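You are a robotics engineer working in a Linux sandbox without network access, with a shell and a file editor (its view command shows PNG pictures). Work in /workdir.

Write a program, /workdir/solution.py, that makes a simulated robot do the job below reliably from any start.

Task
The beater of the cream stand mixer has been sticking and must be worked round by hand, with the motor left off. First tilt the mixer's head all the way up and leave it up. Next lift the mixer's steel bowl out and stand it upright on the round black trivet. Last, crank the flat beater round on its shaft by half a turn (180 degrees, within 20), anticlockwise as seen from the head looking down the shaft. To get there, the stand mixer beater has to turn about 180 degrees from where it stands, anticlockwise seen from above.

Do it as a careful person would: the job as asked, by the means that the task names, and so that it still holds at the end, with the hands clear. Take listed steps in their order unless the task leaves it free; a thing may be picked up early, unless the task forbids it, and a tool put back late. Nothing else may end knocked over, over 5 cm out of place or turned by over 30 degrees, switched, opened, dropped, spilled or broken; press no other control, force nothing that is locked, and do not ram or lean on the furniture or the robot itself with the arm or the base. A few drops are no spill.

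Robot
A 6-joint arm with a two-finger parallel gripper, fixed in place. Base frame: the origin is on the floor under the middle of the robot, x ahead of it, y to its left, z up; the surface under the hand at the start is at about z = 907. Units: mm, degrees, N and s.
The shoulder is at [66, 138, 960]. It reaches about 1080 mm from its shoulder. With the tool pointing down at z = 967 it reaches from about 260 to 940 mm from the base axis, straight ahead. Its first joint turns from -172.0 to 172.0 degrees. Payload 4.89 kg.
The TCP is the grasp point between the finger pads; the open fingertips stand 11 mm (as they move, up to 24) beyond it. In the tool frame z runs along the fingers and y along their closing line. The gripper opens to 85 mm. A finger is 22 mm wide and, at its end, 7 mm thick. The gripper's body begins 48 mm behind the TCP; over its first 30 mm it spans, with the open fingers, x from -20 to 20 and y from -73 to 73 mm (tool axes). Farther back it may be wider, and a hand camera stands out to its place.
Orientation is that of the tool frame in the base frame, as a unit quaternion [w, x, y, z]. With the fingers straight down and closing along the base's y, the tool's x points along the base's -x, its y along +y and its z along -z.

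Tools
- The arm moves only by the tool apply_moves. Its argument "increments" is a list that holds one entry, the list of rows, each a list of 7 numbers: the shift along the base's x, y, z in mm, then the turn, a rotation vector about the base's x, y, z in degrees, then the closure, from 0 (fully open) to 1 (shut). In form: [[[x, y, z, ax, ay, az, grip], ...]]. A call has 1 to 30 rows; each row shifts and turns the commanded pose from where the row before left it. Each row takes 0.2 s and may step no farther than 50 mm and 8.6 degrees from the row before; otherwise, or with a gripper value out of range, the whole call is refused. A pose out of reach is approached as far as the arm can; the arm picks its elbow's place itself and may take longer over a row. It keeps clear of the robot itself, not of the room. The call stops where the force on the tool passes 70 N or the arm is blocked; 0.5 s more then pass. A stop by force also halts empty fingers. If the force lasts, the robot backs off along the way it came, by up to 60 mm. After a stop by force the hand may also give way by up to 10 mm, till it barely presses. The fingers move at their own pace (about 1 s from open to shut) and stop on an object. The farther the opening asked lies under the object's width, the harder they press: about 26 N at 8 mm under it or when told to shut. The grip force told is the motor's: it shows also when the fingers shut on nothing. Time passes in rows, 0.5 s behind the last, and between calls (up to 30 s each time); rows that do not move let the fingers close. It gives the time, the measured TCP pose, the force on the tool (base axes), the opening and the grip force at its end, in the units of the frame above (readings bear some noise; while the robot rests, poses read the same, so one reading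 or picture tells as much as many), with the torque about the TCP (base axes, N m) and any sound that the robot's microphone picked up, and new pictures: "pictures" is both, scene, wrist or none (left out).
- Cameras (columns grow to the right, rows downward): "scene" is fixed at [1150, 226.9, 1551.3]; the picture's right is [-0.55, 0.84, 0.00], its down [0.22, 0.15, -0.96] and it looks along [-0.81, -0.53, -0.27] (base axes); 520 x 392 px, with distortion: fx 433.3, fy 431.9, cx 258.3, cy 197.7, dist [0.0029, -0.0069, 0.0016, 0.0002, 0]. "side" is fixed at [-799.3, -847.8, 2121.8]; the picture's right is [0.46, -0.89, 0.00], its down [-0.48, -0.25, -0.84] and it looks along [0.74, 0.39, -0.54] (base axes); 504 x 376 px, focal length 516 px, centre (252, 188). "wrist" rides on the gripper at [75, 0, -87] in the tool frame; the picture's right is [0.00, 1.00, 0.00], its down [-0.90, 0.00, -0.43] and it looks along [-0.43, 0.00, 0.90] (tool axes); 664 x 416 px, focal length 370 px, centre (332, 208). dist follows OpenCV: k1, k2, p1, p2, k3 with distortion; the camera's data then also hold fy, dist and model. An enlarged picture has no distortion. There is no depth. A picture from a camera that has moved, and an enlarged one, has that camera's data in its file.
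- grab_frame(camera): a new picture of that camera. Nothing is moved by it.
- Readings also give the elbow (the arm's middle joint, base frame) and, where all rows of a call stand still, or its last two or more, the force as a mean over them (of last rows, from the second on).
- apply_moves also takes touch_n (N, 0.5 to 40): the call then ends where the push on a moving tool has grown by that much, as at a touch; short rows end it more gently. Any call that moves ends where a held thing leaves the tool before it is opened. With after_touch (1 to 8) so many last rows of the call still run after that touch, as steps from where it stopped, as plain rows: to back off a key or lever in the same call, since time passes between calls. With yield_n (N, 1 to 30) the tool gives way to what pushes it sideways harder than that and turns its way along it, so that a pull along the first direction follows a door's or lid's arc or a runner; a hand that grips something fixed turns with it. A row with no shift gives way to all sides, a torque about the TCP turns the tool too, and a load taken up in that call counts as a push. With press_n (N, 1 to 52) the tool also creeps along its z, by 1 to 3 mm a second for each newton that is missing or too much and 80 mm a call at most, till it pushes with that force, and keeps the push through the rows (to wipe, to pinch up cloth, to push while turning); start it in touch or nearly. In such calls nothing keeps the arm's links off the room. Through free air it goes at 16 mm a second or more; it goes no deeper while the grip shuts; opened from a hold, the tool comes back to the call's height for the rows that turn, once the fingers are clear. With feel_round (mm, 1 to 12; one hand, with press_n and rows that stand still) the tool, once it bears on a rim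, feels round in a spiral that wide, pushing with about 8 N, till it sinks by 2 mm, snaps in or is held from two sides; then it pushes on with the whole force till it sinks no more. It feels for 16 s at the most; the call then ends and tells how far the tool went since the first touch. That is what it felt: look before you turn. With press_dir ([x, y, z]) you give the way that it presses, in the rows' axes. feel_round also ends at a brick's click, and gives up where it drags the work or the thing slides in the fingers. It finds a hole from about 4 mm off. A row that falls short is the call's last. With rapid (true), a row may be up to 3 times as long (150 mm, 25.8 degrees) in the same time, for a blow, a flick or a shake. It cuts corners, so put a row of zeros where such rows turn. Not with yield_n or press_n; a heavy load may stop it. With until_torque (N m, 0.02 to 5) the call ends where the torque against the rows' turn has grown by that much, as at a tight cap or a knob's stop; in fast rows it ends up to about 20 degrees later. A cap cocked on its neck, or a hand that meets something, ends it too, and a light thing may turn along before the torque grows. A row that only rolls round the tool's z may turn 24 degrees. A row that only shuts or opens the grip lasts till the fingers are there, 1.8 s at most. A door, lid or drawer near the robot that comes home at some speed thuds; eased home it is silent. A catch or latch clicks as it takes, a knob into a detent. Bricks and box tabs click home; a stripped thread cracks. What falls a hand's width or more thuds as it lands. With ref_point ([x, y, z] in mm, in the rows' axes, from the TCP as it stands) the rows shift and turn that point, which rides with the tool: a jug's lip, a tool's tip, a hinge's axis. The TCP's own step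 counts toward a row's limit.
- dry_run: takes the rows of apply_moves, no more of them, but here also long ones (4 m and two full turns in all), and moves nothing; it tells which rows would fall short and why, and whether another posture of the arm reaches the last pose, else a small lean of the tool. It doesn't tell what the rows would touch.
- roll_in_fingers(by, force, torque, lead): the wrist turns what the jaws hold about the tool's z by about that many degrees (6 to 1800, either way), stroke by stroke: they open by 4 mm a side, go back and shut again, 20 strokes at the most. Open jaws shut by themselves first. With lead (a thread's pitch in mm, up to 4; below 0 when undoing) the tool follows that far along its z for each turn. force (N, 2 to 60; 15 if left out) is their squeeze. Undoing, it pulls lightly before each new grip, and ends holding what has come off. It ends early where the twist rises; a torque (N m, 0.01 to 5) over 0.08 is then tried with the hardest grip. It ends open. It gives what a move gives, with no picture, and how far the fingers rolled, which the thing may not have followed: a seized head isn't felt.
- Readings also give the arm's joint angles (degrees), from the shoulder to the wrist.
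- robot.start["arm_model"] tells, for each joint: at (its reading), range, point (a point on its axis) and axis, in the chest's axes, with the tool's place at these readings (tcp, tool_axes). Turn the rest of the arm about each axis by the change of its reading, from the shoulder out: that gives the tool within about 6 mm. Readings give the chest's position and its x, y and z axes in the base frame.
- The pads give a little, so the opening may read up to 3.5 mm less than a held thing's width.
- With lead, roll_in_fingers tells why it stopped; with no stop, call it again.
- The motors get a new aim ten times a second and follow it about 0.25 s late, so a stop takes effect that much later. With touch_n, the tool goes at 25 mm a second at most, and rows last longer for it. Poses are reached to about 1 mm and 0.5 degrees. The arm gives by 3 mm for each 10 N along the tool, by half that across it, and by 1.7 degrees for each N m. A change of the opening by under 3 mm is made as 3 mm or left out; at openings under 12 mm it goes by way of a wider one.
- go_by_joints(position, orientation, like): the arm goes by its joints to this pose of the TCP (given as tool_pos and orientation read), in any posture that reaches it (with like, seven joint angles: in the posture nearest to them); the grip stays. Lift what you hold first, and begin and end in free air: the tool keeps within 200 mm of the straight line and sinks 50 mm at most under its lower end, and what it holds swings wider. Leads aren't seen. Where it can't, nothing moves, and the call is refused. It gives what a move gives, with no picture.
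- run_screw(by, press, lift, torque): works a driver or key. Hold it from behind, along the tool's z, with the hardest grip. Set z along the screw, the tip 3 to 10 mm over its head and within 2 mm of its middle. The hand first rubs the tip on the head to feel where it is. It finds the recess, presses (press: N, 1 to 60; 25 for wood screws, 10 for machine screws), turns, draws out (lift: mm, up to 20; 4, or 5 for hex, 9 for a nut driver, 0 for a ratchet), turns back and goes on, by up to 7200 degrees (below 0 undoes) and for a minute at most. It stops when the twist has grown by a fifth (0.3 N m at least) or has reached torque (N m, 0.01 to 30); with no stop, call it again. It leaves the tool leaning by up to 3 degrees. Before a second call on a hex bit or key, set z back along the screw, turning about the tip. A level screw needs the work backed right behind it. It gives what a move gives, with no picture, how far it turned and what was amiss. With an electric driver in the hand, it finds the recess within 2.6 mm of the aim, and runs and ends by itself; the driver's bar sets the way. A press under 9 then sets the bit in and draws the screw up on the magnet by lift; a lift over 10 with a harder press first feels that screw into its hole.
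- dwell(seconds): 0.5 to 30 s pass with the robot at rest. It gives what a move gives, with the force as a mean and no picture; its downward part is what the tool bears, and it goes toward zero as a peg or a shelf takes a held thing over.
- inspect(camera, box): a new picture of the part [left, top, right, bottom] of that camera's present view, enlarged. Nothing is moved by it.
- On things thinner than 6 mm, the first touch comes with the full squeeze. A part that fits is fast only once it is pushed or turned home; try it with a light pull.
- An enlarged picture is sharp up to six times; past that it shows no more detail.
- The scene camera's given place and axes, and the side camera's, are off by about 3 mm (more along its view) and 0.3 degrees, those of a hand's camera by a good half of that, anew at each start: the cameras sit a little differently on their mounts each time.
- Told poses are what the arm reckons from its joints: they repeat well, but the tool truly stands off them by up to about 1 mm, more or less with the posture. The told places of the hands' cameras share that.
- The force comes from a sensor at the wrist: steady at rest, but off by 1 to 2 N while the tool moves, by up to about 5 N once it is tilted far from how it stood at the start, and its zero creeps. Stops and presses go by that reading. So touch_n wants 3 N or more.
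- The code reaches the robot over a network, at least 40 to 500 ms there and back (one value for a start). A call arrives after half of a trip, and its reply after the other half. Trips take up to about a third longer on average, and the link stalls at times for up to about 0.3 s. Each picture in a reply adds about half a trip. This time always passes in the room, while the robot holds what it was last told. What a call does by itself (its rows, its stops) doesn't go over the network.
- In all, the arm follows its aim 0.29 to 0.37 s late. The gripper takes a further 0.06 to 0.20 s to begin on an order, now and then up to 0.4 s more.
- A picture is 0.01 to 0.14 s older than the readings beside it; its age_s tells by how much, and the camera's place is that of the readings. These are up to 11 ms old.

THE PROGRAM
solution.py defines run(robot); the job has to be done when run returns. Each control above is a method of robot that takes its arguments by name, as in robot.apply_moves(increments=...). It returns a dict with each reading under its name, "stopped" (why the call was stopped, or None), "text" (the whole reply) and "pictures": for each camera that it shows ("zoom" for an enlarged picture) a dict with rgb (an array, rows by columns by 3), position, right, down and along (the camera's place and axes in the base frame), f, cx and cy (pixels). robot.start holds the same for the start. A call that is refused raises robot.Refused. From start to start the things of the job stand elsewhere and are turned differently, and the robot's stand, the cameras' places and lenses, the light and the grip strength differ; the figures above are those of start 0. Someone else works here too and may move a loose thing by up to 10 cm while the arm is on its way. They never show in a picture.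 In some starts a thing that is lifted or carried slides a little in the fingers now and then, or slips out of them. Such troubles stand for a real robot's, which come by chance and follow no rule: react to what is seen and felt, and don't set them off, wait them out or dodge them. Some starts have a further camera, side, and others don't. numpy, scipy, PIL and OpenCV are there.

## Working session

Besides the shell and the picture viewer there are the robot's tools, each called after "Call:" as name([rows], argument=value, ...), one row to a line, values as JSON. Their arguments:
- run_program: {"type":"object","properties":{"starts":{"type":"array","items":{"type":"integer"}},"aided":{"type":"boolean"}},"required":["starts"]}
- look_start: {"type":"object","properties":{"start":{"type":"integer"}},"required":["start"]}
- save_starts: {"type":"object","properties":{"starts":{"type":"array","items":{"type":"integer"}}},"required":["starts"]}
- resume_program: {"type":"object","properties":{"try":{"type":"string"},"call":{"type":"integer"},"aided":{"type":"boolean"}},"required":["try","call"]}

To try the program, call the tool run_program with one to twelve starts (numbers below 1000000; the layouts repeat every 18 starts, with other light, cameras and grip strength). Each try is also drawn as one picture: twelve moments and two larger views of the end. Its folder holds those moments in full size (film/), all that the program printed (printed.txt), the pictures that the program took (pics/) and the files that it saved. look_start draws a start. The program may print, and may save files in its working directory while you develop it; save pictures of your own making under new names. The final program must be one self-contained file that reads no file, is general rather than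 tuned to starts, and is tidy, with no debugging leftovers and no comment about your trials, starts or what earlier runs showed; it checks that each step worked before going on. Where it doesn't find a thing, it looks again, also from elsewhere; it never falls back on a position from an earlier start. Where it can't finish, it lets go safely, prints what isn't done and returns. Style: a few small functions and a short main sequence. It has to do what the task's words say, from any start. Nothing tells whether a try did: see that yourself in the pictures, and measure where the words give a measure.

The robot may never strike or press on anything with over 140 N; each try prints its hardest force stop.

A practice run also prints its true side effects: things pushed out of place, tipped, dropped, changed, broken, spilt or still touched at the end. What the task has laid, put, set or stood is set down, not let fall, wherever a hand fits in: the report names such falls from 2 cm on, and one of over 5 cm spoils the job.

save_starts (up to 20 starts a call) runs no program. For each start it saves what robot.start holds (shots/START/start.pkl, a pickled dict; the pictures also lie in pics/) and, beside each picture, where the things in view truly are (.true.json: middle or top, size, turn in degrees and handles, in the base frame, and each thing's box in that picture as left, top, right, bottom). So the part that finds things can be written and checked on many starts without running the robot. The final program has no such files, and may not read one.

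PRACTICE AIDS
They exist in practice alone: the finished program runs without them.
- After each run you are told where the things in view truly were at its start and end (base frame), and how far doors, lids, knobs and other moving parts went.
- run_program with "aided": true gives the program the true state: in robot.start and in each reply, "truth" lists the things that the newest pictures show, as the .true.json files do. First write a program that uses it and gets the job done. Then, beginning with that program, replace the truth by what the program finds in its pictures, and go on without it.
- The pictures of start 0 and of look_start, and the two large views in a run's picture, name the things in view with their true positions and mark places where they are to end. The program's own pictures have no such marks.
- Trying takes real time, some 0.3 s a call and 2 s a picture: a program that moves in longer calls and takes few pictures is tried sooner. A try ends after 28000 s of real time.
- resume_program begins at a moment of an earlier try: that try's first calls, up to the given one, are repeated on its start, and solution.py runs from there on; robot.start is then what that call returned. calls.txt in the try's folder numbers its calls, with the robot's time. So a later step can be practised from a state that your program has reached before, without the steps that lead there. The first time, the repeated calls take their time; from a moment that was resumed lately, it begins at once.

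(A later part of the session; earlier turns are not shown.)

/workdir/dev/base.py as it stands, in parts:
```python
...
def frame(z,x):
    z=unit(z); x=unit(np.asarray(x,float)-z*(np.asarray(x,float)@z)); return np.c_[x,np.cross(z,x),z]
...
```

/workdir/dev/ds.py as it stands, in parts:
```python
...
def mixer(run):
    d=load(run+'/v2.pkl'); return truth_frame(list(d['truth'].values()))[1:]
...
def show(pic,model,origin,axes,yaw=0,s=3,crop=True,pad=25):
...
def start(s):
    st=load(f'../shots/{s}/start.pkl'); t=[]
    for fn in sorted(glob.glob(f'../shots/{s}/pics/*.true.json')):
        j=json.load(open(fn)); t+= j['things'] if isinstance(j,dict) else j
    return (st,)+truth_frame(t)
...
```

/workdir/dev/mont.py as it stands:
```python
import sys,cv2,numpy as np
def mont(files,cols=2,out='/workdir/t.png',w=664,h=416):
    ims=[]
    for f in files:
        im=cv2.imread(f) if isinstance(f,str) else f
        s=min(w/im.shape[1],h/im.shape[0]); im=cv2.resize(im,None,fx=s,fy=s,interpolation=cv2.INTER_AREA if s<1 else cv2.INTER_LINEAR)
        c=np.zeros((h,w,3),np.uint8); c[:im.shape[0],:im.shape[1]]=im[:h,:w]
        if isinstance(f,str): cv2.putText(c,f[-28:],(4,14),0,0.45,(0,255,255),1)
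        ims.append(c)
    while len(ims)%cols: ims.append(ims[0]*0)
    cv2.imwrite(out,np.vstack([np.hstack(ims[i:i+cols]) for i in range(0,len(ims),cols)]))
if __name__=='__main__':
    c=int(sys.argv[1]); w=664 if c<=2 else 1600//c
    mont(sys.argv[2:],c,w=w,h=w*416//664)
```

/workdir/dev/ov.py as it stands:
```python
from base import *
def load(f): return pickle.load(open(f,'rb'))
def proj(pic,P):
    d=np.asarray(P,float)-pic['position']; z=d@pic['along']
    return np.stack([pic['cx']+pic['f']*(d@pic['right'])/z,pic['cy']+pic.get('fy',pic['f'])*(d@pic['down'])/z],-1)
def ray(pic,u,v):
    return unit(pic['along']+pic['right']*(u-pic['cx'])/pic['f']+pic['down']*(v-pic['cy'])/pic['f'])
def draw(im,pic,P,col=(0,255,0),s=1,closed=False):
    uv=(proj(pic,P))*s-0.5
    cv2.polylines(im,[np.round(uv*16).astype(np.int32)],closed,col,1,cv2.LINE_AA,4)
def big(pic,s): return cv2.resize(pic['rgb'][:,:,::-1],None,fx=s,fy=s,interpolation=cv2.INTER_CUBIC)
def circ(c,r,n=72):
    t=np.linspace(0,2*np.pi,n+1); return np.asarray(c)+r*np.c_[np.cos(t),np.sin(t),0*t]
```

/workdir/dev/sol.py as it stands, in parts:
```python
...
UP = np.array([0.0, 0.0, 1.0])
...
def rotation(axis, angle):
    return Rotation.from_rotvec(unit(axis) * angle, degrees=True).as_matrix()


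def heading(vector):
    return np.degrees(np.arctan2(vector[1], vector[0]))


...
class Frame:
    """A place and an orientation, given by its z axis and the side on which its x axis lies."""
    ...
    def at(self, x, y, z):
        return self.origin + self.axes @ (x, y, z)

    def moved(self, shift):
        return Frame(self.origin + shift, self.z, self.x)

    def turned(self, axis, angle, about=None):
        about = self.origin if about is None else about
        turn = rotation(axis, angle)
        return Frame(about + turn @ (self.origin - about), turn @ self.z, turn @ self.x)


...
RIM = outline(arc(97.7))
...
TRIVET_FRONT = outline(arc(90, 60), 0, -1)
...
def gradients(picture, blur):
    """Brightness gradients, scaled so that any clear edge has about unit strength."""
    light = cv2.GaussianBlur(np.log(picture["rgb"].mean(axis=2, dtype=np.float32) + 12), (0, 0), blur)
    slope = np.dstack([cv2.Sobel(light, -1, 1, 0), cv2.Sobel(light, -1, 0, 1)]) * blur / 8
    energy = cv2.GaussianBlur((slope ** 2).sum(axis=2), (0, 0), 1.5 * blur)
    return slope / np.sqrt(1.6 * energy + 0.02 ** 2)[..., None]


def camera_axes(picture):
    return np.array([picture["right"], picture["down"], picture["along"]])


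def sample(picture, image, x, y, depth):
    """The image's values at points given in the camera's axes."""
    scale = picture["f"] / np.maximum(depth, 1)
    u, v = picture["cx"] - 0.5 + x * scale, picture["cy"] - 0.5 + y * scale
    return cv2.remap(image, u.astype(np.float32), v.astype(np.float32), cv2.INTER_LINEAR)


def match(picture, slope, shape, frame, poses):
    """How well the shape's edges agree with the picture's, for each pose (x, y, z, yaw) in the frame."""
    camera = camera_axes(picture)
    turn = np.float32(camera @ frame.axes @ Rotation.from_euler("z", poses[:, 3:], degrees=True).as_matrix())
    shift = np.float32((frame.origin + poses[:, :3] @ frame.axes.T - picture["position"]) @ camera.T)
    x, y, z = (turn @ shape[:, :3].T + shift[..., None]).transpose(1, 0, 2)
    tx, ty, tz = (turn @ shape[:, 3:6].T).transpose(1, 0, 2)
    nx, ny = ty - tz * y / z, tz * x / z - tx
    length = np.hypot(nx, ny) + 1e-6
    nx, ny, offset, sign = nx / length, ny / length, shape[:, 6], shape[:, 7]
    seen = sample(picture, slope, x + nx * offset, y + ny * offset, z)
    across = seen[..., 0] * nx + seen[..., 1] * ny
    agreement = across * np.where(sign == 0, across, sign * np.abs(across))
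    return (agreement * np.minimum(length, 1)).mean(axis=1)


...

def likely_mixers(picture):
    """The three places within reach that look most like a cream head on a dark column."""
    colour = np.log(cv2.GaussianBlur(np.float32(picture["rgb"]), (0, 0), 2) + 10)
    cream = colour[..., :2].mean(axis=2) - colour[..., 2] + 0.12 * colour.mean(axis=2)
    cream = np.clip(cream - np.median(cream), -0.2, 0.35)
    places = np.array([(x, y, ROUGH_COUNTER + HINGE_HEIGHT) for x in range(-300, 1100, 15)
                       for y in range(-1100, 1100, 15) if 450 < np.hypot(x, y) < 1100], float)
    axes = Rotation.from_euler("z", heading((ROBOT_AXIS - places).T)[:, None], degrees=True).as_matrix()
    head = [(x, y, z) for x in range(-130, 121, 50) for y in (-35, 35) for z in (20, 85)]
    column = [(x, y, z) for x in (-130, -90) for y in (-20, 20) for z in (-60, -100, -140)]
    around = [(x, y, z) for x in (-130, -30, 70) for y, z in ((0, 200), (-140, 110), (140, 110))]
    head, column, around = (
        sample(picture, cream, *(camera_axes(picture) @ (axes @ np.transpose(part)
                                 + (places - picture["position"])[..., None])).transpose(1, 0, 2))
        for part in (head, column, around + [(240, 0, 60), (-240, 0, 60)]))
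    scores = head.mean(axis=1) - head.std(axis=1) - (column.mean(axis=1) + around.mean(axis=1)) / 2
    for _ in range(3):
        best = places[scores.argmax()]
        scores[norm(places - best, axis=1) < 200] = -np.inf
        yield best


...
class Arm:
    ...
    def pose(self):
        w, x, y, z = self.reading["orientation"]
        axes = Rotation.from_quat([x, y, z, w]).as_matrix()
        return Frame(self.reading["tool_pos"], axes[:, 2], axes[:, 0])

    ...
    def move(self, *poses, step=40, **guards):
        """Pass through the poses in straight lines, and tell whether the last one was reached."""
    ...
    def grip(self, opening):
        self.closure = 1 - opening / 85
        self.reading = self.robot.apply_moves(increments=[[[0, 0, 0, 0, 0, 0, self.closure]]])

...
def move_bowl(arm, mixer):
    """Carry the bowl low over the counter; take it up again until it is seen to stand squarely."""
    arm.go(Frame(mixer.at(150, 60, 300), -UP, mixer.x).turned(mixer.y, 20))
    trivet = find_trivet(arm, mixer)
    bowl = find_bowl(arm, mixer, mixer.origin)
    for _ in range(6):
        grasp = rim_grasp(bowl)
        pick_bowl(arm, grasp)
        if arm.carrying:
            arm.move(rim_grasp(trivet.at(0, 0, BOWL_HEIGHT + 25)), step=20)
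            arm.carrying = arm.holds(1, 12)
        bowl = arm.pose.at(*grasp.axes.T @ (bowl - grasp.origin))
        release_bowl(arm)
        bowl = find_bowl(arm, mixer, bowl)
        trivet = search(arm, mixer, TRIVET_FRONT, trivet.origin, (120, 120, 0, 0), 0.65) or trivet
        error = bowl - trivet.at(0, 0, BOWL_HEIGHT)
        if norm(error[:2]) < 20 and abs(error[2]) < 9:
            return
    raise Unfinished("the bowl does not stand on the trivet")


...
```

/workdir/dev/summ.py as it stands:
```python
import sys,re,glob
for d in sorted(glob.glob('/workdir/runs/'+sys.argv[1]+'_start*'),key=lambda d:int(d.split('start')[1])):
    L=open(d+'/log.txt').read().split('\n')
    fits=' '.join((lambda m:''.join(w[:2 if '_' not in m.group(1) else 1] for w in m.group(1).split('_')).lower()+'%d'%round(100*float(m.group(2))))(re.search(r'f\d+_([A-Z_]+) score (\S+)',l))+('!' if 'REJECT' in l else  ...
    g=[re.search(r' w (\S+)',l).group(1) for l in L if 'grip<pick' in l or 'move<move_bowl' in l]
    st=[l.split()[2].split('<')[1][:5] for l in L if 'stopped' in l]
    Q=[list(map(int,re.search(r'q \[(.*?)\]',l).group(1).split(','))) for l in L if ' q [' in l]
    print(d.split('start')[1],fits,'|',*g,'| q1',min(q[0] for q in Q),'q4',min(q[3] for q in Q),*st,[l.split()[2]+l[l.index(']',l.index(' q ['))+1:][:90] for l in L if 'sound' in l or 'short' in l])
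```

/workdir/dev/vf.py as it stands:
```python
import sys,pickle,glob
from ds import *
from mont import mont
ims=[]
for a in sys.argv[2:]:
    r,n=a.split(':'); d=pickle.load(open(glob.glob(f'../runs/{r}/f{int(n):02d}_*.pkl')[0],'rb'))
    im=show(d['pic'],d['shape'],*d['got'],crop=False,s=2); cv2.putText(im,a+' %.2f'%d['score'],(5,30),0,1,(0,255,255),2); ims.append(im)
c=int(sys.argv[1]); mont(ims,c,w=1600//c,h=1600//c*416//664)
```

```bash
cd /workdir; for s in 020_start1016 019_start1000 019_start1005 019_start1017 019_start1014; do echo == $s; grep -E "pick_bowl|move<move_bowl|release|RIM|TRIVET" runs/$s/log.txt | grep -vE "move<go<pick|grip<release" | sed -E 's/ q \[[^]]*\]//; s/<move_bowl//; s/ head .*//; s/the force on the tool changed.*//' | cut -c1-150 | sed -n '3,7p;9,12p'; done; python3 dev/summ.py 019 | sed -E 's/ he.*\| (.*) \| q1.*/: \1/' | tr '\n' ';'
cd dev; cat > falsetf.py <<'E'
import sys,glob,pickle,numpy as np,sol
from sol import *
for f in sorted(glob.glob('../runs/'+sys.argv[1]+'_start*/f*_TRIVET_FRONT.pkl')):
    d=pickle.load(open(f,'rb')); o,A=d['near']; fr=Frame(o,A[:,2],A[:,0])
    g=np.arange(-120,121,1.0); P=np.array([(x,y,0,0) for x in g for y in g[::2]])
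    sl=gradients(d['pic'],1); sc=np.concatenate([match(d['pic'],sl,TRIVET_FRONT,fr,P[k:k+3000]) for k in range(0,len(P),3000)])
    near=norm(P[:,:2],axis=1)<20; j=np.where(~near,sc,-9).argmax()
    print(f.split('start')[1][:8],'%.2f %.2f'%(sc[near].max(),sc[j]),P[j,:2],end=' | ')
E
python3 falsetf.py 020
```

```text
== 020_start1016
24 49 move<pick_bowl p [549, -284, 1086] F [2.2, 0.4, 2.3] T [-0.24, 0.2, 0.12] w 32.5 0.0  
25 51 grip<pick_bowl p [549, -284, 1086] F [0.8, 1.0, 3.6] T [-0.26, 0.45, 0.1] w 7.8 30.3  
26 53 move<pick_bowl p [540, -283, 1102] F [2.6, 0.7, -3.3] T [-0.11, 0.76, 0.16] w 8.4 30.3  
27 58 move p [190, -401, 1091] F [1.8, -0.1, 1.6] T [-0.27, 0.05, -0.01] w 2.8 25.0  
28 60 move<release_bowl p [190, -401, 1091] F [0.4, 0.1, 2.8] T [-0.2, -0.01, 0.0] w 2.8 25.4 stopped in row 3: 
   FIT f07_RIM score 0.88  at [ 270.  -337.  1079.3] off [ 8.7  1.6 -1.1] yaw -0.0
   FIT f08_TRIVET_FRONT score 0.60 REJECT at [ 268.3 -346.   930.4] off [-0.1  2.5  0. ] yaw -0.0
   FIT f09_TRIVET_FRONT score 0.55 REJECT at [ 268.9 -346.5  930.4] off [-1.7  1.1  0. ] yaw -0.0
   FIT f10_TRIVET_FRONT score 0.77  at [ 268.5 -347.9  930.4] off [ 2.7 -1.4  0. ] yaw 0.0
== 019_start1000
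24 48 move<pick_bowl p [608, -227, 1081] F [0.6, -0.5, 0.6] T [0.0, 0.12, 0.08] w 32.4 0.1  
25 49 grip<pick_bowl p [607, -227, 1081] F [0.0, 0.5, 0.6] T [-0.1, 0.35, 0.14] w 8.5 20.5  
26 51 move<pick_bowl p [599, -226, 1098] F [1.6, -0.1, -4.5] T [0.1, 0.43, 0.16] w 9.7 21.2  
27 54 move p [434, -377, 1086] F [1.1, 0.1, -5.6] T [0.25, 0.56, 0.1] w 9.7 20.1  
28 56 move<release_bowl p [434, -377, 1062] F [2.1, -1.1, -3.4] T [0.13, 0.42, 0.19] w 7.6 21.1 stopped in row 8: 
   FIT f07_RIM score 0.94  at [ 523.5 -419.  1075.1] off [-0.3 -3.2 -1.7] yaw -0.0
   FIT f08_TRIVET_PART score 0.88  at [ 522.2 -422.8  926.8] off [-1.6 -0.1  0. ] yaw 17.4
== 019_start1005
26 47 move<pick_bowl p [602, -278, 1081] F [0.2, -0.1, 1.1] T [-0.09, 0.07, 0.01] w 31.7 0.1  
27 48 grip<pick_bowl p [602, -278, 1081] F [-1.3, 0.4, 1.3] T [-0.11, 0.22, -0.07] w 6.9 36.5  
28 50 move<pick_bowl p [593, -278, 1098] F [-0.2, 0.4, -4.9] T [-0.06, 0.49, -0.08] w 7.3 37.1  
29 54 move p [254, -408, 1084] F [0.1, 0.3, -4.4] T [-0.22, 0.58, -0.02] w 7.3 36.7  
30 57 move<release_bowl p [254, -409, 1059] F [0.4, 0.2, -2.8] T [-0.22, 0.35, -0.02] w 6.3 36.3 stopped in row 8: 
   FIT f08_RIM score 0.92  at [ 348.2 -391.3 1075.9] off [ 4.6 -0.6  1. ] yaw -0.0
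   FIT f09_TRIVET_PART score 0.83  at [ 351.2 -395.6  924.8] off [ 0.7 -0.3  0. ] yaw -36.8
== 019_start1017
24 54 move<pick_bowl p [564, -264, 1090] F [0.3, -2.3, 1.1] T [0.09, -0.03, 0.1] w 32.1 0.1  
25 56 grip<pick_bowl p [564, -264, 1090] F [-1.2, -1.3, 1.0] T [0.09, 0.14, 0.03] w 7.1 34.7  
26 58 move<pick_bowl p [554, -262, 1106] F [0.9, -1.4, -6.0] T [0.26, 0.49, 0.12] w 7.6 34.5  
27 63 move p [235, -394, 1092] F [1.6, -0.7, -6.0] T [-0.15, 0.58, 0.12] w 7.6 34.7  
28 66 move<release_bowl p [236, -394, 1068] F [0.6, -0.4, -4.0] T [-0.13, 0.22, -0.02] w 6.4 34.9 stopped in row 8: 
   FIT f07_RIM score 1.03  at [ 317.6 -336.  1083.3] off [ 4.8 -3.3  0. ] yaw -0.0
   FIT f08_TRIVET_PART score 0.76  at [ 316.1 -341.7  933.3] off [0.8 1.7 0. ] yaw -11.3
== 019_start1014
24 40 move<pick_bowl p [551, -327, 1096] F [1.4, -1.1, 1.8] T [-0.04, 0.19, 0.19] w 32.5 0.0  
25 42 grip<pick_bowl p [550, -326, 1096] F [0.0, 0.8, 3.3] T [-0.07, 0.43, 0.19] w 6.0 35.8  
26 44 move<pick_bowl p [542, -324, 1112] F [1.8, -0.7, -4.3] T [0.16, 0.73, 0.22] w 6.5 36.0  
27 48 move p [233, -421, 1101] F [2.0, -0.3, -3.8] T [-0.15, 0.76, 0.23] w 6.5 36.0  
28 51 move<release_bowl p [234, -421, 1073] F [1.7, -1.0, -3.4] T [-0.1, 0.68, 0.18] w 6.5 35.5 stopped in row 9: 
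   FIT f07_RIM score 1.09  at [ 333.2 -420.7 1089.8] off [-4.2  0.7 -0.7] yaw 0.0
   FIT f08_TRIVET_PART score 0.86  at [ 331.4 -417.   940.5] off [ 0.5 -0.1  0. ] yaw -22.4
1000: 8.5 9.7;1002: 6.4 6.4;1005: 6.9 7.3;1008: 7.3 8.0;1012: 7.1 7.1 6.1 6.5 6.5 6.8 7.1 6.8 6.5 6.5;1013: 7.3 7.9;1014: 6.0 6.5;1015: 8.4 9.2;1016: 7.8 8.4 6.8 5.6 8.1 7.8 6.8 7.1;1017: 7.1 7.6;1018: 7.2 8.0;1019: 5.5 5.2 5.5 5.5 6.8 3.2;1012/f08 0.74 0.40 [-66. -28.] | 1016/f08 0.59 0.40 [-20.   8.] | 1016/f09 0.54 0.45 [-92.  44.] | 1016/f10 0.71 0.34 [-77. -44.] | 1019/f08 0.74 0.44 [-25.   6.] | 1020/f08 0.79 0.42 [-70. -28.] | 1021/f08 0.74 0.37 [-79. -30.] | 1022/f08 0.65 0.40 [-69. -22.] | 1023/f08 1.05 0.41 [-76. -12.] | 1024/f08 0.88 0.45 [-68. -10.] | 1025/f08 0.90 0.38 [-70. -22.] | 1026/f08 0.75 0.39 [-75. -18.] | 1027/f08 0.76 0.46 [-36.  32.] | 1028/f08 0.69 0.41 [-70. -24.] | 
```

```bash
cd /workdir; sed -i 's/(120, 120, 0, 0), 0.65)/(120, 120, 0, 0), 0.55)/' dev/sol.py; python3 - <<'E'
s=open('dev/sol.py').read()
s+='''

def run(robot):
    arm = Arm(robot); arm.closure = 1.0
    a = arm.pose.moved(3*UP); 
    b = a.moved(-60*a.y+rotation(UP,90)@(-a.y*(1,1,0))*200).turned(UP,20)
    out=[]
    for k in range(12):
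        arm.move(b if k%2==0 else a, step=20); r=arm.reading
        out.append('%.0f w%.1f Fz%.1f T%.2f %s'%(r['time_s'],r['gripper_width'],r['wrist_force'][2],norm(r['ft_torque'][:2]),r['stopped'] or ''))
        if r['stopped']: break
    print(' | '.join(out))
'''
open('solution.py','w').write(s)
E
```

```text
(no output)
```

Call:
resume_program(try="015_start1009", call=26)

```text
start 1009: the program ran to its end; ended at 89 s after 12 calls; force stops 0; side effects: mixer bowl is still touched; picture: runs/021_start1009/film.png
truly, at the start (base frame, mm): stand mixer head middle [752.0, -261.0, 1196.0], turned to -0.0 degrees (shut 0.0, open 50.0); mixer bowl middle [678.0, -224.0, 1026.0], turned -130.0 degrees; trivet top [368.0, -314.0, 929.0], turned 83.0 degrees; stand mixer beater middle [690.0, -210.0, 1038.0], turned to 0.0 degrees (shut 0.0, open 180.0)
truly, at the end (base frame, mm): stand mixer head middle [818.0, -316.0, 1272.0], turned to 50.0 degrees (shut 0.0, open 50.0); mixer bowl middle [660.0, -228.0, 1036.0], turned -137.0 degrees; trivet top [368.0, -314.0, 929.0], turned 83.0 degrees; stand mixer beater middle [685.0, -205.0, 1232.0], turned to 0.0 degrees (shut 0.0, open 180.0); stand mixer middle [744.0, -255.0, 1023.0], turned -130.0 degrees; trivet middle [368.0, -314.0, 920.0], turned 83.0 degrees; stand mixer speed dial middle [809.0, -404.0, 1217.0], turned to 0.0 degrees (shut 0.0, open 120.0); stand mixer cord middle [758.0, -543.0, 936.0]; stand mixer plug middle [713.0, -633.0, 1071.0], turned -130.0 degrees
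truly, parts that move: stand mixer head turns from 0 (shut) to 50 (open) degrees: -0 at the start, -0 to 50 on the way, 50 at the end; stand mixer beater turns from 0 (shut) to 180 (open) degrees: 0 at the start, 0 to 0 on the way, 0 at the end; stand mixer speed dial turns from 0 (shut) to 120 (open) degrees: 0 at the start, 0 to 0 on the way, 0 at the end; wall unit top drawer slides from 0 (shut) to 420 (open) mm: 0 at the start, 0 to 0 on the way, 0 at the end
55 w8.5 Fz-4.2 T0.56  | 58 w8.5 Fz-4.3 T0.55  | 61 w8.5 Fz-4.4 T0.51  | 64 w8.5 Fz-4.9 T0.53  | 67 w8.5 Fz-4.4 T0.48  | 70 w8.5 Fz-4.2 T0.56  | 74 w8.5 Fz-4.1 T0.47  | 77 w8.5 Fz-4.2 T0.55  | 80 w8.5 Fz-4.2 T0.47  | 83 w8.5 Fz-4.1 T0.57  | 86 w8.5 Fz-4.5 T0.50  | 89 w8.5 Fz-4.7 T0.53
```

Call:
resume_program(try="020_start1016", call=26)

```text
start 1016: the program ran to its end; ended at 92 s after 12 calls; force stops 0; side effects: mixer bowl is still touched; picture: runs/022_start1016/film.png
truly, at the start (base frame, mm): stand mixer head middle [696.0, -366.0, 1198.0], turned to -0.0 degrees (shut 0.0, open 50.0); mixer bowl middle [630.0, -315.0, 1028.0], turned -140.0 degrees; trivet top [271.0, -346.0, 930.0], turned 104.0 degrees; stand mixer beater middle [644.0, -304.0, 1040.0], turned to 0.0 degrees (shut 0.0, open 180.0)
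truly, at the end (base frame, mm): stand mixer head middle [750.0, -432.0, 1274.0], turned to 50.0 degrees (shut 0.0, open 50.0); mixer bowl middle [625.0, -309.0, 1029.0], turned -136.0 degrees; trivet top [271.0, -346.0, 930.0], turned 104.0 degrees; stand mixer beater middle [640.0, -298.0, 1234.0], turned to 0.0 degrees (shut 0.0, open 180.0); stand mixer middle [689.0, -358.0, 1024.0], turned -140.0 degrees; stand mixer speed dial middle [726.0, -516.0, 1219.0], turned to 0.0 degrees (shut 0.0, open 120.0); trivet middle [271.0, -346.0, 921.0], turned 104.0 degrees; stand mixer cord middle [651.0, -644.0, 937.0]; stand mixer plug middle [590.0, -725.0, 1072.0], turned -140.0 degrees
truly, parts that move: stand mixer head turns from 0 (shut) to 50 (open) degrees: -0 at the start, -0 to 50 on the way, 50 at the end; stand mixer beater turns from 0 (shut) to 180 (open) degrees: 0 at the start, 0 to 0 on the way, 0 at the end; stand mixer speed dial turns from 0 (shut) to 120 (open) degrees: 0 at the start, 0 to 0 on the way, 0 at the end; wall unit top drawer slides from 0 (shut) to 420 (open) mm: 0 at the start, 0 to 0 on the way, 0 at the end
56 w7.8 Fz-3.4 T0.71  | 60 w7.1 Fz-2.8 T0.67  | 63 w7.1 Fz-3.5 T0.71  | 66 w6.5 Fz-3.1 T0.70  | 69 w4.3 Fz-3.9 T0.67  | 72 w4.0 Fz-3.3 T0.76  | 76 w4.0 Fz-3.4 T0.76  | 79 w3.7 Fz-3.3 T0.82  | 82 w3.7 Fz-3.9 T0.71  | 85 w3.1 Fz-3.0 T0.81  | 89 w3.7 Fz-3.6 T0.76  | 92 w3.1 Fz-1.3 T0.68
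```

Call:
resume_program(try="019_start1000", call=26)

```text
start 1000: the program ran to its end; ended at 88 s after 12 calls; force stops 0; side effects: mixer bowl is still touched; picture: runs/023_start1000/film.png
truly, at the start (base frame, mm): stand mixer head middle [762.0, -291.0, 1196.0], turned to -0.0 degrees (shut 0.0, open 50.0); mixer bowl middle [691.0, -249.0, 1026.0], turned -133.0 degrees; trivet top [521.0, -424.0, 929.0], turned -127.0 degrees; stand mixer beater middle [703.0, -235.0, 1038.0], turned to 0.0 degrees (shut 0.0, open 180.0)
truly, at the end (base frame, mm): stand mixer head middle [824.0, -349.0, 1272.0], turned to 50.0 degrees (shut 0.0, open 50.0); mixer bowl middle [670.0, -278.0, 1039.0], turned -141.0 degrees; trivet top [521.0, -424.0, 929.0], turned -127.0 degrees; stand mixer beater middle [698.0, -230.0, 1232.0], turned to 0.0 degrees (shut 0.0, open 180.0); stand mixer middle [754.0, -283.0, 1023.0], turned -133.0 degrees; trivet middle [521.0, -424.0, 920.0], turned -127.0 degrees; stand mixer speed dial middle [810.0, -436.0, 1217.0], turned to 0.0 degrees (shut 0.0, open 120.0); stand mixer cord middle [752.0, -572.0, 936.0]; stand mixer plug middle [701.0, -660.0, 1071.0], turned -133.0 degrees
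truly, parts that move: stand mixer head turns from 0 (shut) to 50 (open) degrees: -0 at the start, -0 to 50 on the way, 50 at the end; stand mixer beater turns from 0 (shut) to 180 (open) degrees: 0 at the start, 0 to 0 on the way, 0 at the end; stand mixer speed dial turns from 0 (shut) to 120 (open) degrees: 0 at the start, 0 to 0 on the way, 0 at the end; wall unit top drawer slides from 0 (shut) to 420 (open) mm: 0 at the start, 0 to 0 on the way, 0 at the end
54 w6.0 Fz0.1 T0.68  | 57 w6.9 Fz-6.2 T0.59  | 60 w6.9 Fz-5.4 T0.67  | 64 w6.9 Fz-5.6 T0.62  | 66 w6.9 Fz-5.1 T0.64  | 70 w10.8 Fz-1.1 T0.23  | 73 w8.1 Fz-5.5 T0.61  | 76 w4.8 Fz-6.3 T0.67  | 79 w5.3 Fz-5.2 T0.70  | 82 w10.8 Fz1.2 T0.26  | 85 w5.5 Fz-5.9 T0.62  | 88 w11.3 Fz0.7 T0.20
```

```bash
cd /workdir; cat > dev/hook.py <<'E'

# ---- emulated troubles (development only)
_ft, _mv = find_trivet, Arm.move
def crank_beater(*a): pass
def _case(arm): return int(arm.robot.start['pictures']['wrist']['rgb'].sum()) 
MODE='drop'
def find_trivet(arm, mixer):
    t = _ft(arm, mixer)
    if MODE=='shift':
        r=np.random.default_rng(_case(arm)); a=r.uniform(-180,180); d=r.uniform(60,100)
        while (mixer.axes.T@(t.origin-mixer.origin)+rotation(UP,a)@(d,0,0))[0]>240 or (mixer.axes.T@(t.origin-mixer.origin)+rotation(UP,a)@(d,0,0))[1]<215: a=r.uniform(-180,180)
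        print('shift',round(a),round(d)); t=t.moved(d*rotation(UP,a)@mixer.x)
    return t
def _move(self,*poses,**k):
    if MODE=='drop' and self.carrying and k.get('step')==20 and not getattr(self,'dropped',0):
        self.dropped=1; f=np.random.default_rng(_case(self)).uniform(0.1,0.95); p=self.pose; g=poses[0]; print('drop at %.2f'%f)
        sw=Rotation.from_matrix(g.axes@p.axes.T).as_rotvec(degrees=True)
        _mv(self,p.turned(sw,f*norm(sw)).moved(f*(g.origin-p.origin)),step=20)
        self.grip(14); _mv(self,self.pose.moved(25*UP)); self.grip(0); return False
    return _mv(self,*poses,**k)
Arm.move=_move
E
cat dev/sol.py dev/dbg.py dev/hook.py > solution.py
```

```text
(no output)
```

Call:
run_program(starts=[300,301,302,303,304,305], aided=true)

```text
start 300: the program ran to its end; ended at 183 s after 86 calls; force stops 0; side effects: none; picture: runs/024_start300/film.png
truly, at the start (base frame, mm): stand mixer head middle [675.0, -408.0, 1202.0], turned to -0.0 degrees (shut 0.0, open 50.0); mixer bowl middle [609.0, -358.0, 1032.0], turned -140.0 degrees; trivet top [308.0, -371.0, 934.0], turned -132.0 degrees; stand mixer beater middle [623.0, -346.0, 1044.0], turned to 0.0 degrees (shut 0.0, open 180.0)
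truly, at the end (base frame, mm): stand mixer head middle [730.0, -473.0, 1278.0], turned to 50.0 degrees (shut 0.0, open 50.0); mixer bowl middle [296.0, -381.0, 1009.0], turned -117.0 degrees; trivet top [308.0, -371.0, 934.0], turned -132.0 degrees; stand mixer beater middle [618.0, -341.0, 1238.0], turned to 0.0 degrees (shut 0.0, open 180.0); trivet middle [308.0, -371.0, 925.0], turned -132.0 degrees
truly, parts that move: stand mixer head turns from 0 (shut) to 50 (open) degrees: -0 at the start, -0 to 50 on the way, 50 at the end; stand mixer beater turns from 0 (shut) to 180 (open) degrees: 0 at the start, 0 to 0 on the way, 0 at the end; stand mixer speed dial turns from 0 (shut) to 120 (open) degrees: 0 at the start, 0 to 0 on the way, 0 at the end; wall unit top drawer slides from 0 (shut) to 420 (open) mm: 0 at the start, 0 to 0 on the way, 0 at the end
drop at 0.56
Done: the head is up, the bowl is on the trivet and the beater has made half a turn.

start 301: the program ran to its end; ended at 67 s after 38 calls; force stops 0; side effects: mixer bowl tipped; picture: runs/024_start301/film.png
truly, at the start (base frame, mm): stand mixer head middle [737.0, -293.0, 1189.0], turned to -0.0 degrees (shut 0.0, open 50.0); mixer bowl middle [666.0, -251.0, 1019.0], turned -134.0 degrees; trivet top [367.0, -322.0, 921.0], turned 156.0 degrees; stand mixer beater middle [678.0, -238.0, 1030.0], turned to 0.0 degrees (shut 0.0, open 180.0)
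truly, at the end (base frame, mm): stand mixer head middle [799.0, -352.0, 1265.0], turned to 50.0 degrees (shut 0.0, open 50.0); mixer bowl middle [496.0, -339.0, 976.0], turned -120.0 degrees; trivet top [366.0, -322.0, 921.0], turned 156.0 degrees; stand mixer beater middle [673.0, -233.0, 1225.0], turned to 0.0 degrees (shut 0.0, open 180.0); trivet middle [366.0, -322.0, 912.0], turned 156.0 degrees; tea towel middle [163.0, -589.0, 906.0], its own corners [[-32.0, -642.0, 904.0], [-28.0, -644.0, 906.0], [-24.0, -638.0, 907.0], [-21.0, -634.0, 909.0]], 26% lying open; stand mixer plug middle [675.0, -663.0, 1063.0], turned -134.0 degrees; stand mixer speed dial middle [785.0, -439.0, 1210.0], turned to 0.0 degrees (shut 0.0, open 120.0); cooling rack middle [374.0, -776.0, 912.0], turned 46.0 degrees
truly, parts that move: stand mixer head turns from 0 (shut) to 50 (open) degrees: -0 at the start, -0 to 50 on the way, 50 at the end; stand mixer beater turns from 0 (shut) to 180 (open) degrees: 0 at the start, 0 to 0 on the way, 0 at the end; stand mixer speed dial turns from 0 (shut) to 120 (open) degrees: 0 at the start, 0 to 0 on the way, 0 at the end; wall unit top drawer slides from 0 (shut) to 420 (open) mm: 0 at the start, 0 to 0 on the way, 0 at the end
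drop at 0.58
Not done: stand the bowl on the trivet, crank the beater (the bowl was not found standing upright).

start 302: the program ran to its end; ended at 86 s after 51 calls; force stops 0; side effects: none; picture: runs/024_start302/film.png
truly, at the start (base frame, mm): stand mixer head middle [672.0, -401.0, 1203.0], turned to -0.0 degrees (shut 0.0, open 50.0); mixer bowl middle [604.0, -353.0, 1033.0], turned -139.0 degrees; trivet top [381.0, -475.0, 936.0], turned -44.0 degrees; stand mixer beater middle [618.0, -341.0, 1045.0], turned to 0.0 degrees (shut 0.0, open 180.0); front right hob knob middle [470.0, 236.0, 932.0], turned to 0.0 degrees (shut 0.0, open 180.0); back right hob knob middle [411.0, 304.0, 932.0], turned to 0.0 degrees (shut 0.0, open 180.0); hob grate middle [677.0, 358.0, 938.0], turned -49.0 degrees; oven temperature dial middle [349.0, 125.0, 825.0], turned to 0.0 degrees (shut 0.0, open 260.0)
truly, at the end (base frame, mm): stand mixer head middle [728.0, -466.0, 1279.0], turned to 50.0 degrees (shut 0.0, open 50.0); mixer bowl middle [369.0, -464.0, 1011.0], turned -145.0 degrees; trivet top [381.0, -475.0, 936.0], turned -44.0 degrees; stand mixer beater middle [614.0, -335.0, 1239.0], turned to 0.0 degrees (shut 0.0, open 180.0); stand mixer speed dial middle [705.0, -551.0, 1224.0], turned to 0.0 degrees (shut 0.0, open 120.0); stand mixer middle [664.0, -393.0, 1030.0], turned -139.0 degrees; trivet middle [381.0, -475.0, 927.0], turned -44.0 degrees
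truly, parts that move: stand mixer head turns from 0 (shut) to 50 (open) degrees: -0 at the start, -0 to 50 on the way, 50 at the end; stand mixer beater turns from 0 (shut) to 180 (open) degrees: 0 at the start, 0 to 0 on the way, 0 at the end; front right hob knob turns from 0 (shut) to 180 (open) degrees: 0 at the start, 0 to 0 on the way, 0 at the end; back right hob knob turns from 0 (shut) to 180 (open) degrees: 0 at the start, 0 to 0 on the way, 0 at the end; oven temperature dial turns from 0 (shut) to 260 (open) degrees: 0 at the start, 0 to 0 on the way, 0 at the end; stand mixer speed dial turns from 0 (shut) to 120 (open) degrees: 0 at the start, 0 to 0 on the way, 0 at the end; wall unit top drawer slides from 0 (shut) to 420 (open) mm: 0 at the start, 0 to 0 on the way, 0 at the end
drop at 0.61
Done: the head is up, the bowl is on the trivet and the beater has made half a turn.

start 303: the program ran to its end; ended at 105 s after 48 calls; force stops 0; side effects: none; picture: runs/024_start303/film.png
truly, at the start (base frame, mm): stand mixer head middle [755.0, -353.0, 1192.0], turned to -0.0 degrees (shut 0.0, open 50.0); mixer bowl middle [686.0, -307.0, 1022.0], turned -137.0 degrees; trivet top [354.0, -395.0, 924.0], turned -131.0 degrees; stand mixer beater middle [699.0, -294.0, 1033.0], turned to 0.0 degrees (shut 0.0, open 180.0)
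truly, at the end (base frame, mm): stand mixer head middle [813.0, -415.0, 1268.0], turned to 50.0 degrees (shut 0.0, open 50.0); mixer bowl middle [343.0, -404.0, 999.0], turned -119.0 degrees; trivet top [354.0, -395.0, 924.0], turned -131.0 degrees; stand mixer beater middle [695.0, -289.0, 1228.0], turned to 0.0 degrees (shut 0.0, open 180.0); trivet middle [354.0, -395.0, 915.0], turned -131.0 degrees
truly, parts that move: stand mixer head turns from 0 (shut) to 50 (open) degrees: -0 at the start, -0 to 50 on the way, 50 at the end; stand mixer beater turns from 0 (shut) to 180 (open) degrees: 0 at the start, 0 to 0 on the way, 0 at the end; stand mixer speed dial turns from 0 (shut) to 120 (open) degrees: 0 at the start, 0 to 0 on the way, 0 at the end; wall unit top drawer slides from 0 (shut) to 420 (open) mm: 0 at the start, 0 to 0 on the way, 0 at the end
drop at 0.84
Done: the head is up, the bowl is on the trivet and the beater has made half a turn.

start 304: the program ran to its end; ended at 65 s after 38 calls; force stops 0; side effects: none; picture: runs/024_start304/film.png
truly, at the start (base frame, mm): stand mixer head middle [759.0, -384.0, 1199.0], turned to -0.0 degrees (shut 0.0, open 50.0); mixer bowl middle [689.0, -340.0, 1029.0], turned -135.0 degrees; trivet top [531.0, -509.0, 931.0], turned 127.0 degrees; stand mixer beater middle [702.0, -327.0, 1040.0], turned to 0.0 degrees (shut 0.0, open 180.0)
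truly, at the end (base frame, mm): stand mixer head middle [820.0, -444.0, 1275.0], turned to 50.0 degrees (shut 0.0, open 50.0); mixer bowl middle [555.0, -443.0, 1009.0], turned -149.0 degrees; trivet top [531.0, -509.0, 931.0], turned 127.0 degrees; stand mixer beater middle [697.0, -322.0, 1235.0], turned to 0.0 degrees (shut 0.0, open 180.0); trivet middle [531.0, -509.0, 922.0], turned 127.0 degrees; stand mixer plug middle [689.0, -751.0, 1073.0], turned -135.0 degrees; tea towel middle [179.0, -667.0, 916.0], its own corners [[-18.0, -715.0, 914.0], [-13.0, -717.0, 916.0], [-9.0, -711.0, 917.0], [-6.0, -708.0, 919.0]], 26% lying open; cooling rack middle [385.0, -858.0, 922.0], turned 45.0 degrees; stand mixer speed dial middle [804.0, -530.0, 1220.0], turned to 0.0 degrees (shut 0.0, open 120.0)
truly, parts that move: stand mixer head turns from 0 (shut) to 50 (open) degrees: -0 at the start, -0 to 50 on the way, 50 at the end; stand mixer beater turns from 0 (shut) to 180 (open) degrees: 0 at the start, 0 to 0 on the way, 0 at the end; stand mixer speed dial turns from 0 (shut) to 120 (open) degrees: 0 at the start, 0 to 0 on the way, 0 at the end; wall unit top drawer slides from 0 (shut) to 420 (open) mm: 0 at the start, 0 to 0 on the way, 0 at the end
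drop at 0.75
Not done: stand the bowl on the trivet, crank the beater (the bowl was not found standing upright).

start 305: the program ran to its end; ended at 64 s after 38 calls; force stops 0; side effects: mixer bowl tipped; picture: runs/024_start305/film.png
truly, at the start (base frame, mm): stand mixer head middle [756.0, -321.0, 1197.0], turned to -0.0 degrees (shut 0.0, open 50.0); mixer bowl middle [684.0, -280.0, 1027.0], turned -132.0 degrees; trivet top [390.0, -392.0, 929.0], turned 36.0 degrees; stand mixer beater middle [696.0, -267.0, 1038.0], turned to 0.0 degrees (shut 0.0, open 180.0)
truly, at the end (base frame, mm): stand mixer head middle [820.0, -378.0, 1273.0], turned to 50.0 degrees (shut 0.0, open 50.0); mixer bowl middle [533.0, -405.0, 986.0], turned -117.0 degrees; trivet top [390.0, -391.0, 929.0], turned 36.0 degrees; stand mixer beater middle [691.0, -262.0, 1233.0], turned to 0.0 degrees (shut 0.0, open 180.0); trivet middle [390.0, -391.0, 920.0], turned 36.0 degrees; tea towel middle [190.0, -631.0, 914.0], its own corners [[-4.0, -689.0, 912.0], [1.0, -691.0, 914.0], [4.0, -685.0, 915.0], [7.0, -681.0, 917.0]], 26% lying open; stand mixer plug middle [704.0, -691.0, 1071.0], turned -132.0 degrees; cooling rack middle [406.0, -813.0, 920.0], turned 48.0 degrees; stand mixer speed dial middle [808.0, -465.0, 1218.0], turned to 0.0 degrees (shut 0.0, open 120.0)
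truly, parts that move: stand mixer head turns from 0 (shut) to 50 (open) degrees: -0 at the start, -0 to 50 on the way, 50 at the end; stand mixer beater turns from 0 (shut) to 180 (open) degrees: 0 at the start, 0 to 0 on the way, 0 at the end; stand mixer speed dial turns from 0 (shut) to 120 (open) degrees: 0 at the start, 0 to 0 on the way, 0 at the end; wall unit top drawer slides from 0 (shut) to 420 (open) mm: 0 at the start, 0 to 0 on the way, 0 at the end
drop at 0.60
Not done: stand the bowl on the trivet, crank the beater (the bowl was not found standing upright).
```

```bash
cd /workdir; python3 dev/summ.py 024
```

```text
300 he83 he91 ha87 be97 tr104 ri82 ri53 tf84 ri33! ri51 tf80 ri41! ri56 tf76 ri42! ri54 tf77 ri87 tf76 ri90 tf89 | 6.5 4.3 15.2 13.9 0.0 5.9 6.5 | q1 -86 q4 34 _move _move _move _move _move _move []
301 he85 he89 ha84 be89 tr92 ri80 ri30! ri33! ri34! | 6.8 2.9 14.8 14.0 0.0 | q1 -85 q4 37 _move _move []
302 he86 he89 ha82 be88 tr88 ri77 ri77 tf74 ri82 tf40! tf71 | 5.9 5.9 14.0 14.0 0.0 7.3 7.7 | q1 -95 q4 36 _move _move []
303 he86 he90 ha86 be86 tr94 ri79 ri98 tf78 ri94 tf77 | 7.9 8.6 14.8 14.4 0.0 7.9 7.9 | q1 -87 q4 26 _move _move []
304 he87 he91 ha86 be87 tr87 ri75 ri40! ri39! ri45! | 6.8 5.2 14.0 14.0 0.0 | q1 -87 q4 12 _move []
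305 he85 he89 ha87 be93 tr96 ri74 ri34! ri37! ri31! | 6.9 6.9 14.4 14.4 0.0 | q1 -83 q4 18 _move []
```

```bash
cd /workdir/dev; grep -h "TRUE mixer bowl" ../runs/024_start300/log.txt | uniq | sed -n '3,12p' | tr '\n' ';'; for s in 301 304 305; do echo; grep -h "TRUE mixer bowl" ../runs/024_start$s/log.txt | tail -1; done; python3 vf.py 3 024_start300:7 024_start301:7 024_start301:8 024_start304:7 024_start305:7 024_start305:9
```

```text
      TRUE mixer bowl [593.0, -359.0, 1045.0] 3 -146.0;      TRUE mixer bowl [436.0, -371.0, 1031.0] 4 -121.0;      TRUE mixer bowl [420.0, -375.0, 1008.0] 23 -137.0;      TRUE mixer bowl [416.0, -370.0, 1009.0] 10 -127.0;      TRUE mixer bowl [413.0, -358.0, 1008.0] 7 -128.0;      TRUE mixer bowl [413.0, -359.0, 1008.0] 7 -128.0;      TRUE mixer bowl [414.0, -357.0, 1008.0] 7 -124.0;      TRUE mixer bowl [420.0, -336.0, 1007.0] 11 -121.0;      TRUE mixer bowl [423.0, -321.0, 1007.0] 21 -121.0;      TRUE mixer bowl [424.0, -321.0, 1006.0] 18 -116.0;
      TRUE mixer bowl [496.0, -339.0, 976.0] 45 -120.0

      TRUE mixer bowl [555.0, -443.0, 1009.0] 14 -149.0

      TRUE mixer bowl [533.0, -405.0, 986.0] 44 -117.0
```

View /workdir/t.png

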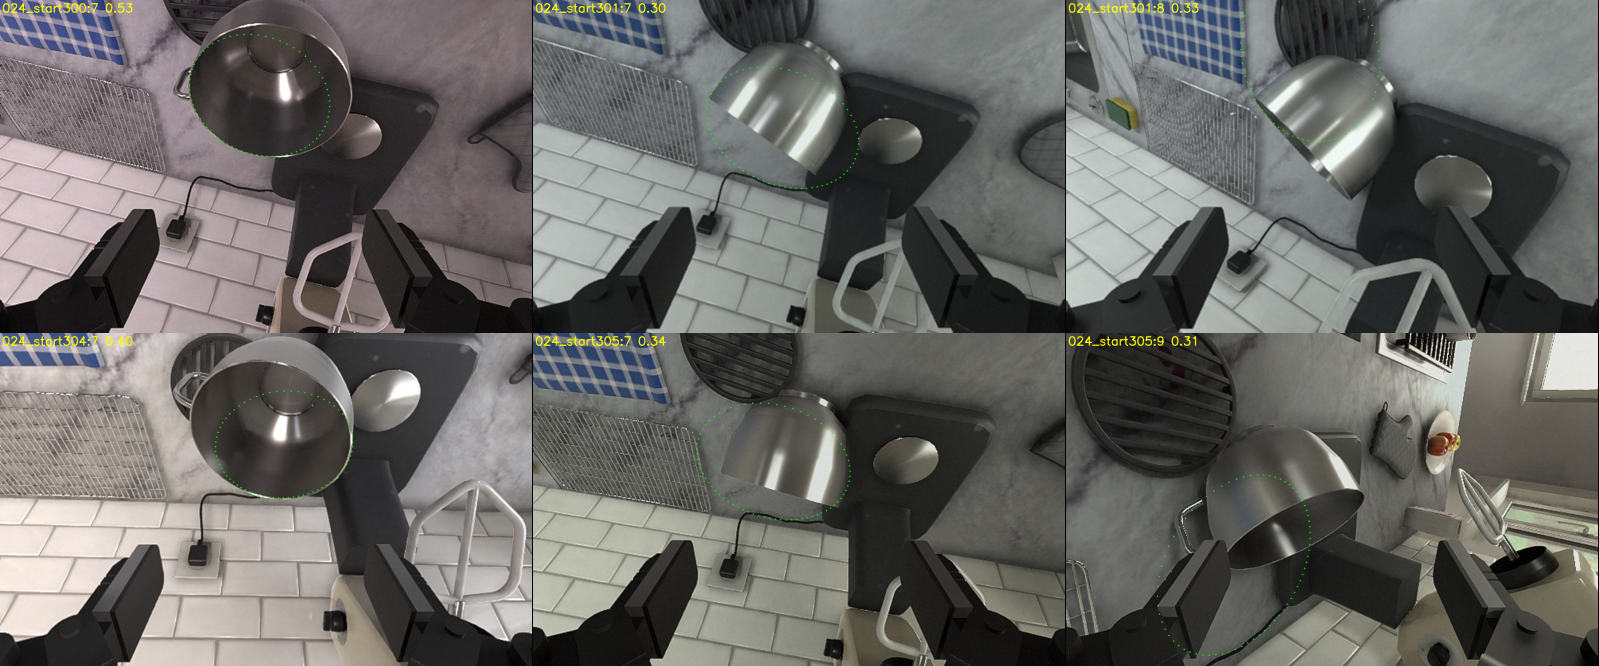

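```bash
cd /workdir/dev; cp sol.py sol_020.py; python3 - <<'E'
s=open('sol.py').read()
a=s.index('def match('); b=s.index('def likely_mixers')
new='''def turns(poses):
    return Rotation.from_rotvec(poses[..., 3:], degrees=True).as_matrix()


def match(picture, slope, shape, frame, poses):
    """How well the shape's edges agree with the picture's, for each pose (shift, turn) in the frame."""
    camera = camera_axes(picture)
    turn = np.float32(camera @ frame.axes @ turns(poses))
    shift = np.float32((frame.origin + poses[:, :3] @ frame.axes.T - picture["position"]) @ camera.T)
    x, y, z = (turn @ shape[:, :3].T + shift[..., None]).transpose(1, 0, 2)
    tx, ty, tz = (turn @ shape[:, 3:6].T).transpose(1, 0, 2)
    nx, ny = ty - tz * y / z, tz * x / z - tx
    length = np.hypot(nx, ny) + 1e-6
    nx, ny, offset, sign = nx / length, ny / length, shape[:, 6], shape[:, 7]
    seen = sample(picture, slope, x + nx * offset, y + ny * offset, z)
    across = seen[..., 0] * nx + seen[..., 1] * ny
    agreement = across * np.where(sign == 0, across, sign * np.abs(across))
    return (agreement * np.minimum(length, 1)).mean(axis=1)


def fit(pictures, shape, near, least, shift, yaw=0, tilt=0, tries=30000):
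    """The shape's frame within shift (x, y, z), yaw and tilt of near; None if it scores under least."""
    random, span = np.random.default_rng(0), np.array([*shift, tilt, tilt, yaw], float)
    poses = random.uniform(-span, span, (tries, 6))
    for blur, keep, spread in ((3, 200, 4), (2, 100, 2.5), (1.4, 40, 1.5), (1, 20, 0.8), (1, 10, 0.3), (1, 1, 0)):
        scores = np.zeros(len(poses))
        for picture in pictures:
            slope = gradients(picture, blur)
            for k in range(0, len(poses), 2000):
                scores[k:k + 2000] += match(picture, slope, shape, near, poses[k:k + 2000]) / len(pictures)
        poses = np.repeat(poses[np.argsort(-scores)[:keep]], 4000 // keep, axis=0)
        poses = np.clip(poses + random.normal(0, spread, poses.shape) * (1, 1, 1, 0.5, 0.5, 0.5), -span, span)
    axes = near.axes @ turns(poses[0])
    fit.score = scores.max()
    return Frame(near.at(*poses[0, :3]), axes[:, 2], axes[:, 0]) if scores.max() >= least else None


'''
open('sol6.py','w').write(s[:a]+new+s[b:])
E
cat > tilt.py <<'E'
import glob,pickle,time,numpy as np,sol6
from sol6 import *
from ds import show
from mont import mont
ims=[]
for s in (301,304,305):
    ds=[pickle.load(open(glob.glob(f'../runs/024_start{s}/f{n:02d}_*.pkl')[0],'rb')) for n in (7,8,9)]
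    o,A=ds[0]['near']; near=Frame(o,UP,A[:,0]); pics=[d['pic'] for d in ds]
    for tries in (100000,400000):
        t=time.time(); r=fit(pics,RIM,near,0,(170,170,45),tilt=50,tries=tries)
        print(s,tries,'%.2f'%fit.score,r.origin.round(),(r.origin-o).round(),'tilt %.0f'%np.degrees(np.arccos(r.z[2])),'dir %.0f'%heading(r.z),'%.1fs'%(time.time()-t))
    ims+=[show(p,RIM,r.origin,r.axes,crop=False,s=2) for p in pics]
mont(ims,3,w=533,h=334)
E
python3 tilt.py
```

```text
301 100000 0.35 [ 493. -330. 1045.] [ -3. -47. -26.] tilt 34 dir 157 1.0s
301 400000 0.52 [ 518. -375. 1040.] [ 22. -92. -31.] tilt 45 dir -70 2.5s
304 100000 0.74 [ 557. -449. 1086.] [-13.  16.   6.] tilt 13 dir -136 0.9s
304 400000 0.74 [ 557. -449. 1086.] [-13.  15.   6.] tilt 13 dir -137 2.5s
305 100000 0.35 [ 518. -389. 1041.] [  8. -50. -36.] tilt 51 dir 156 0.8s
305 400000 0.45 [ 574. -429. 1045.] [ 64. -90. -32.] tilt 44 dir -52 2.6s
```

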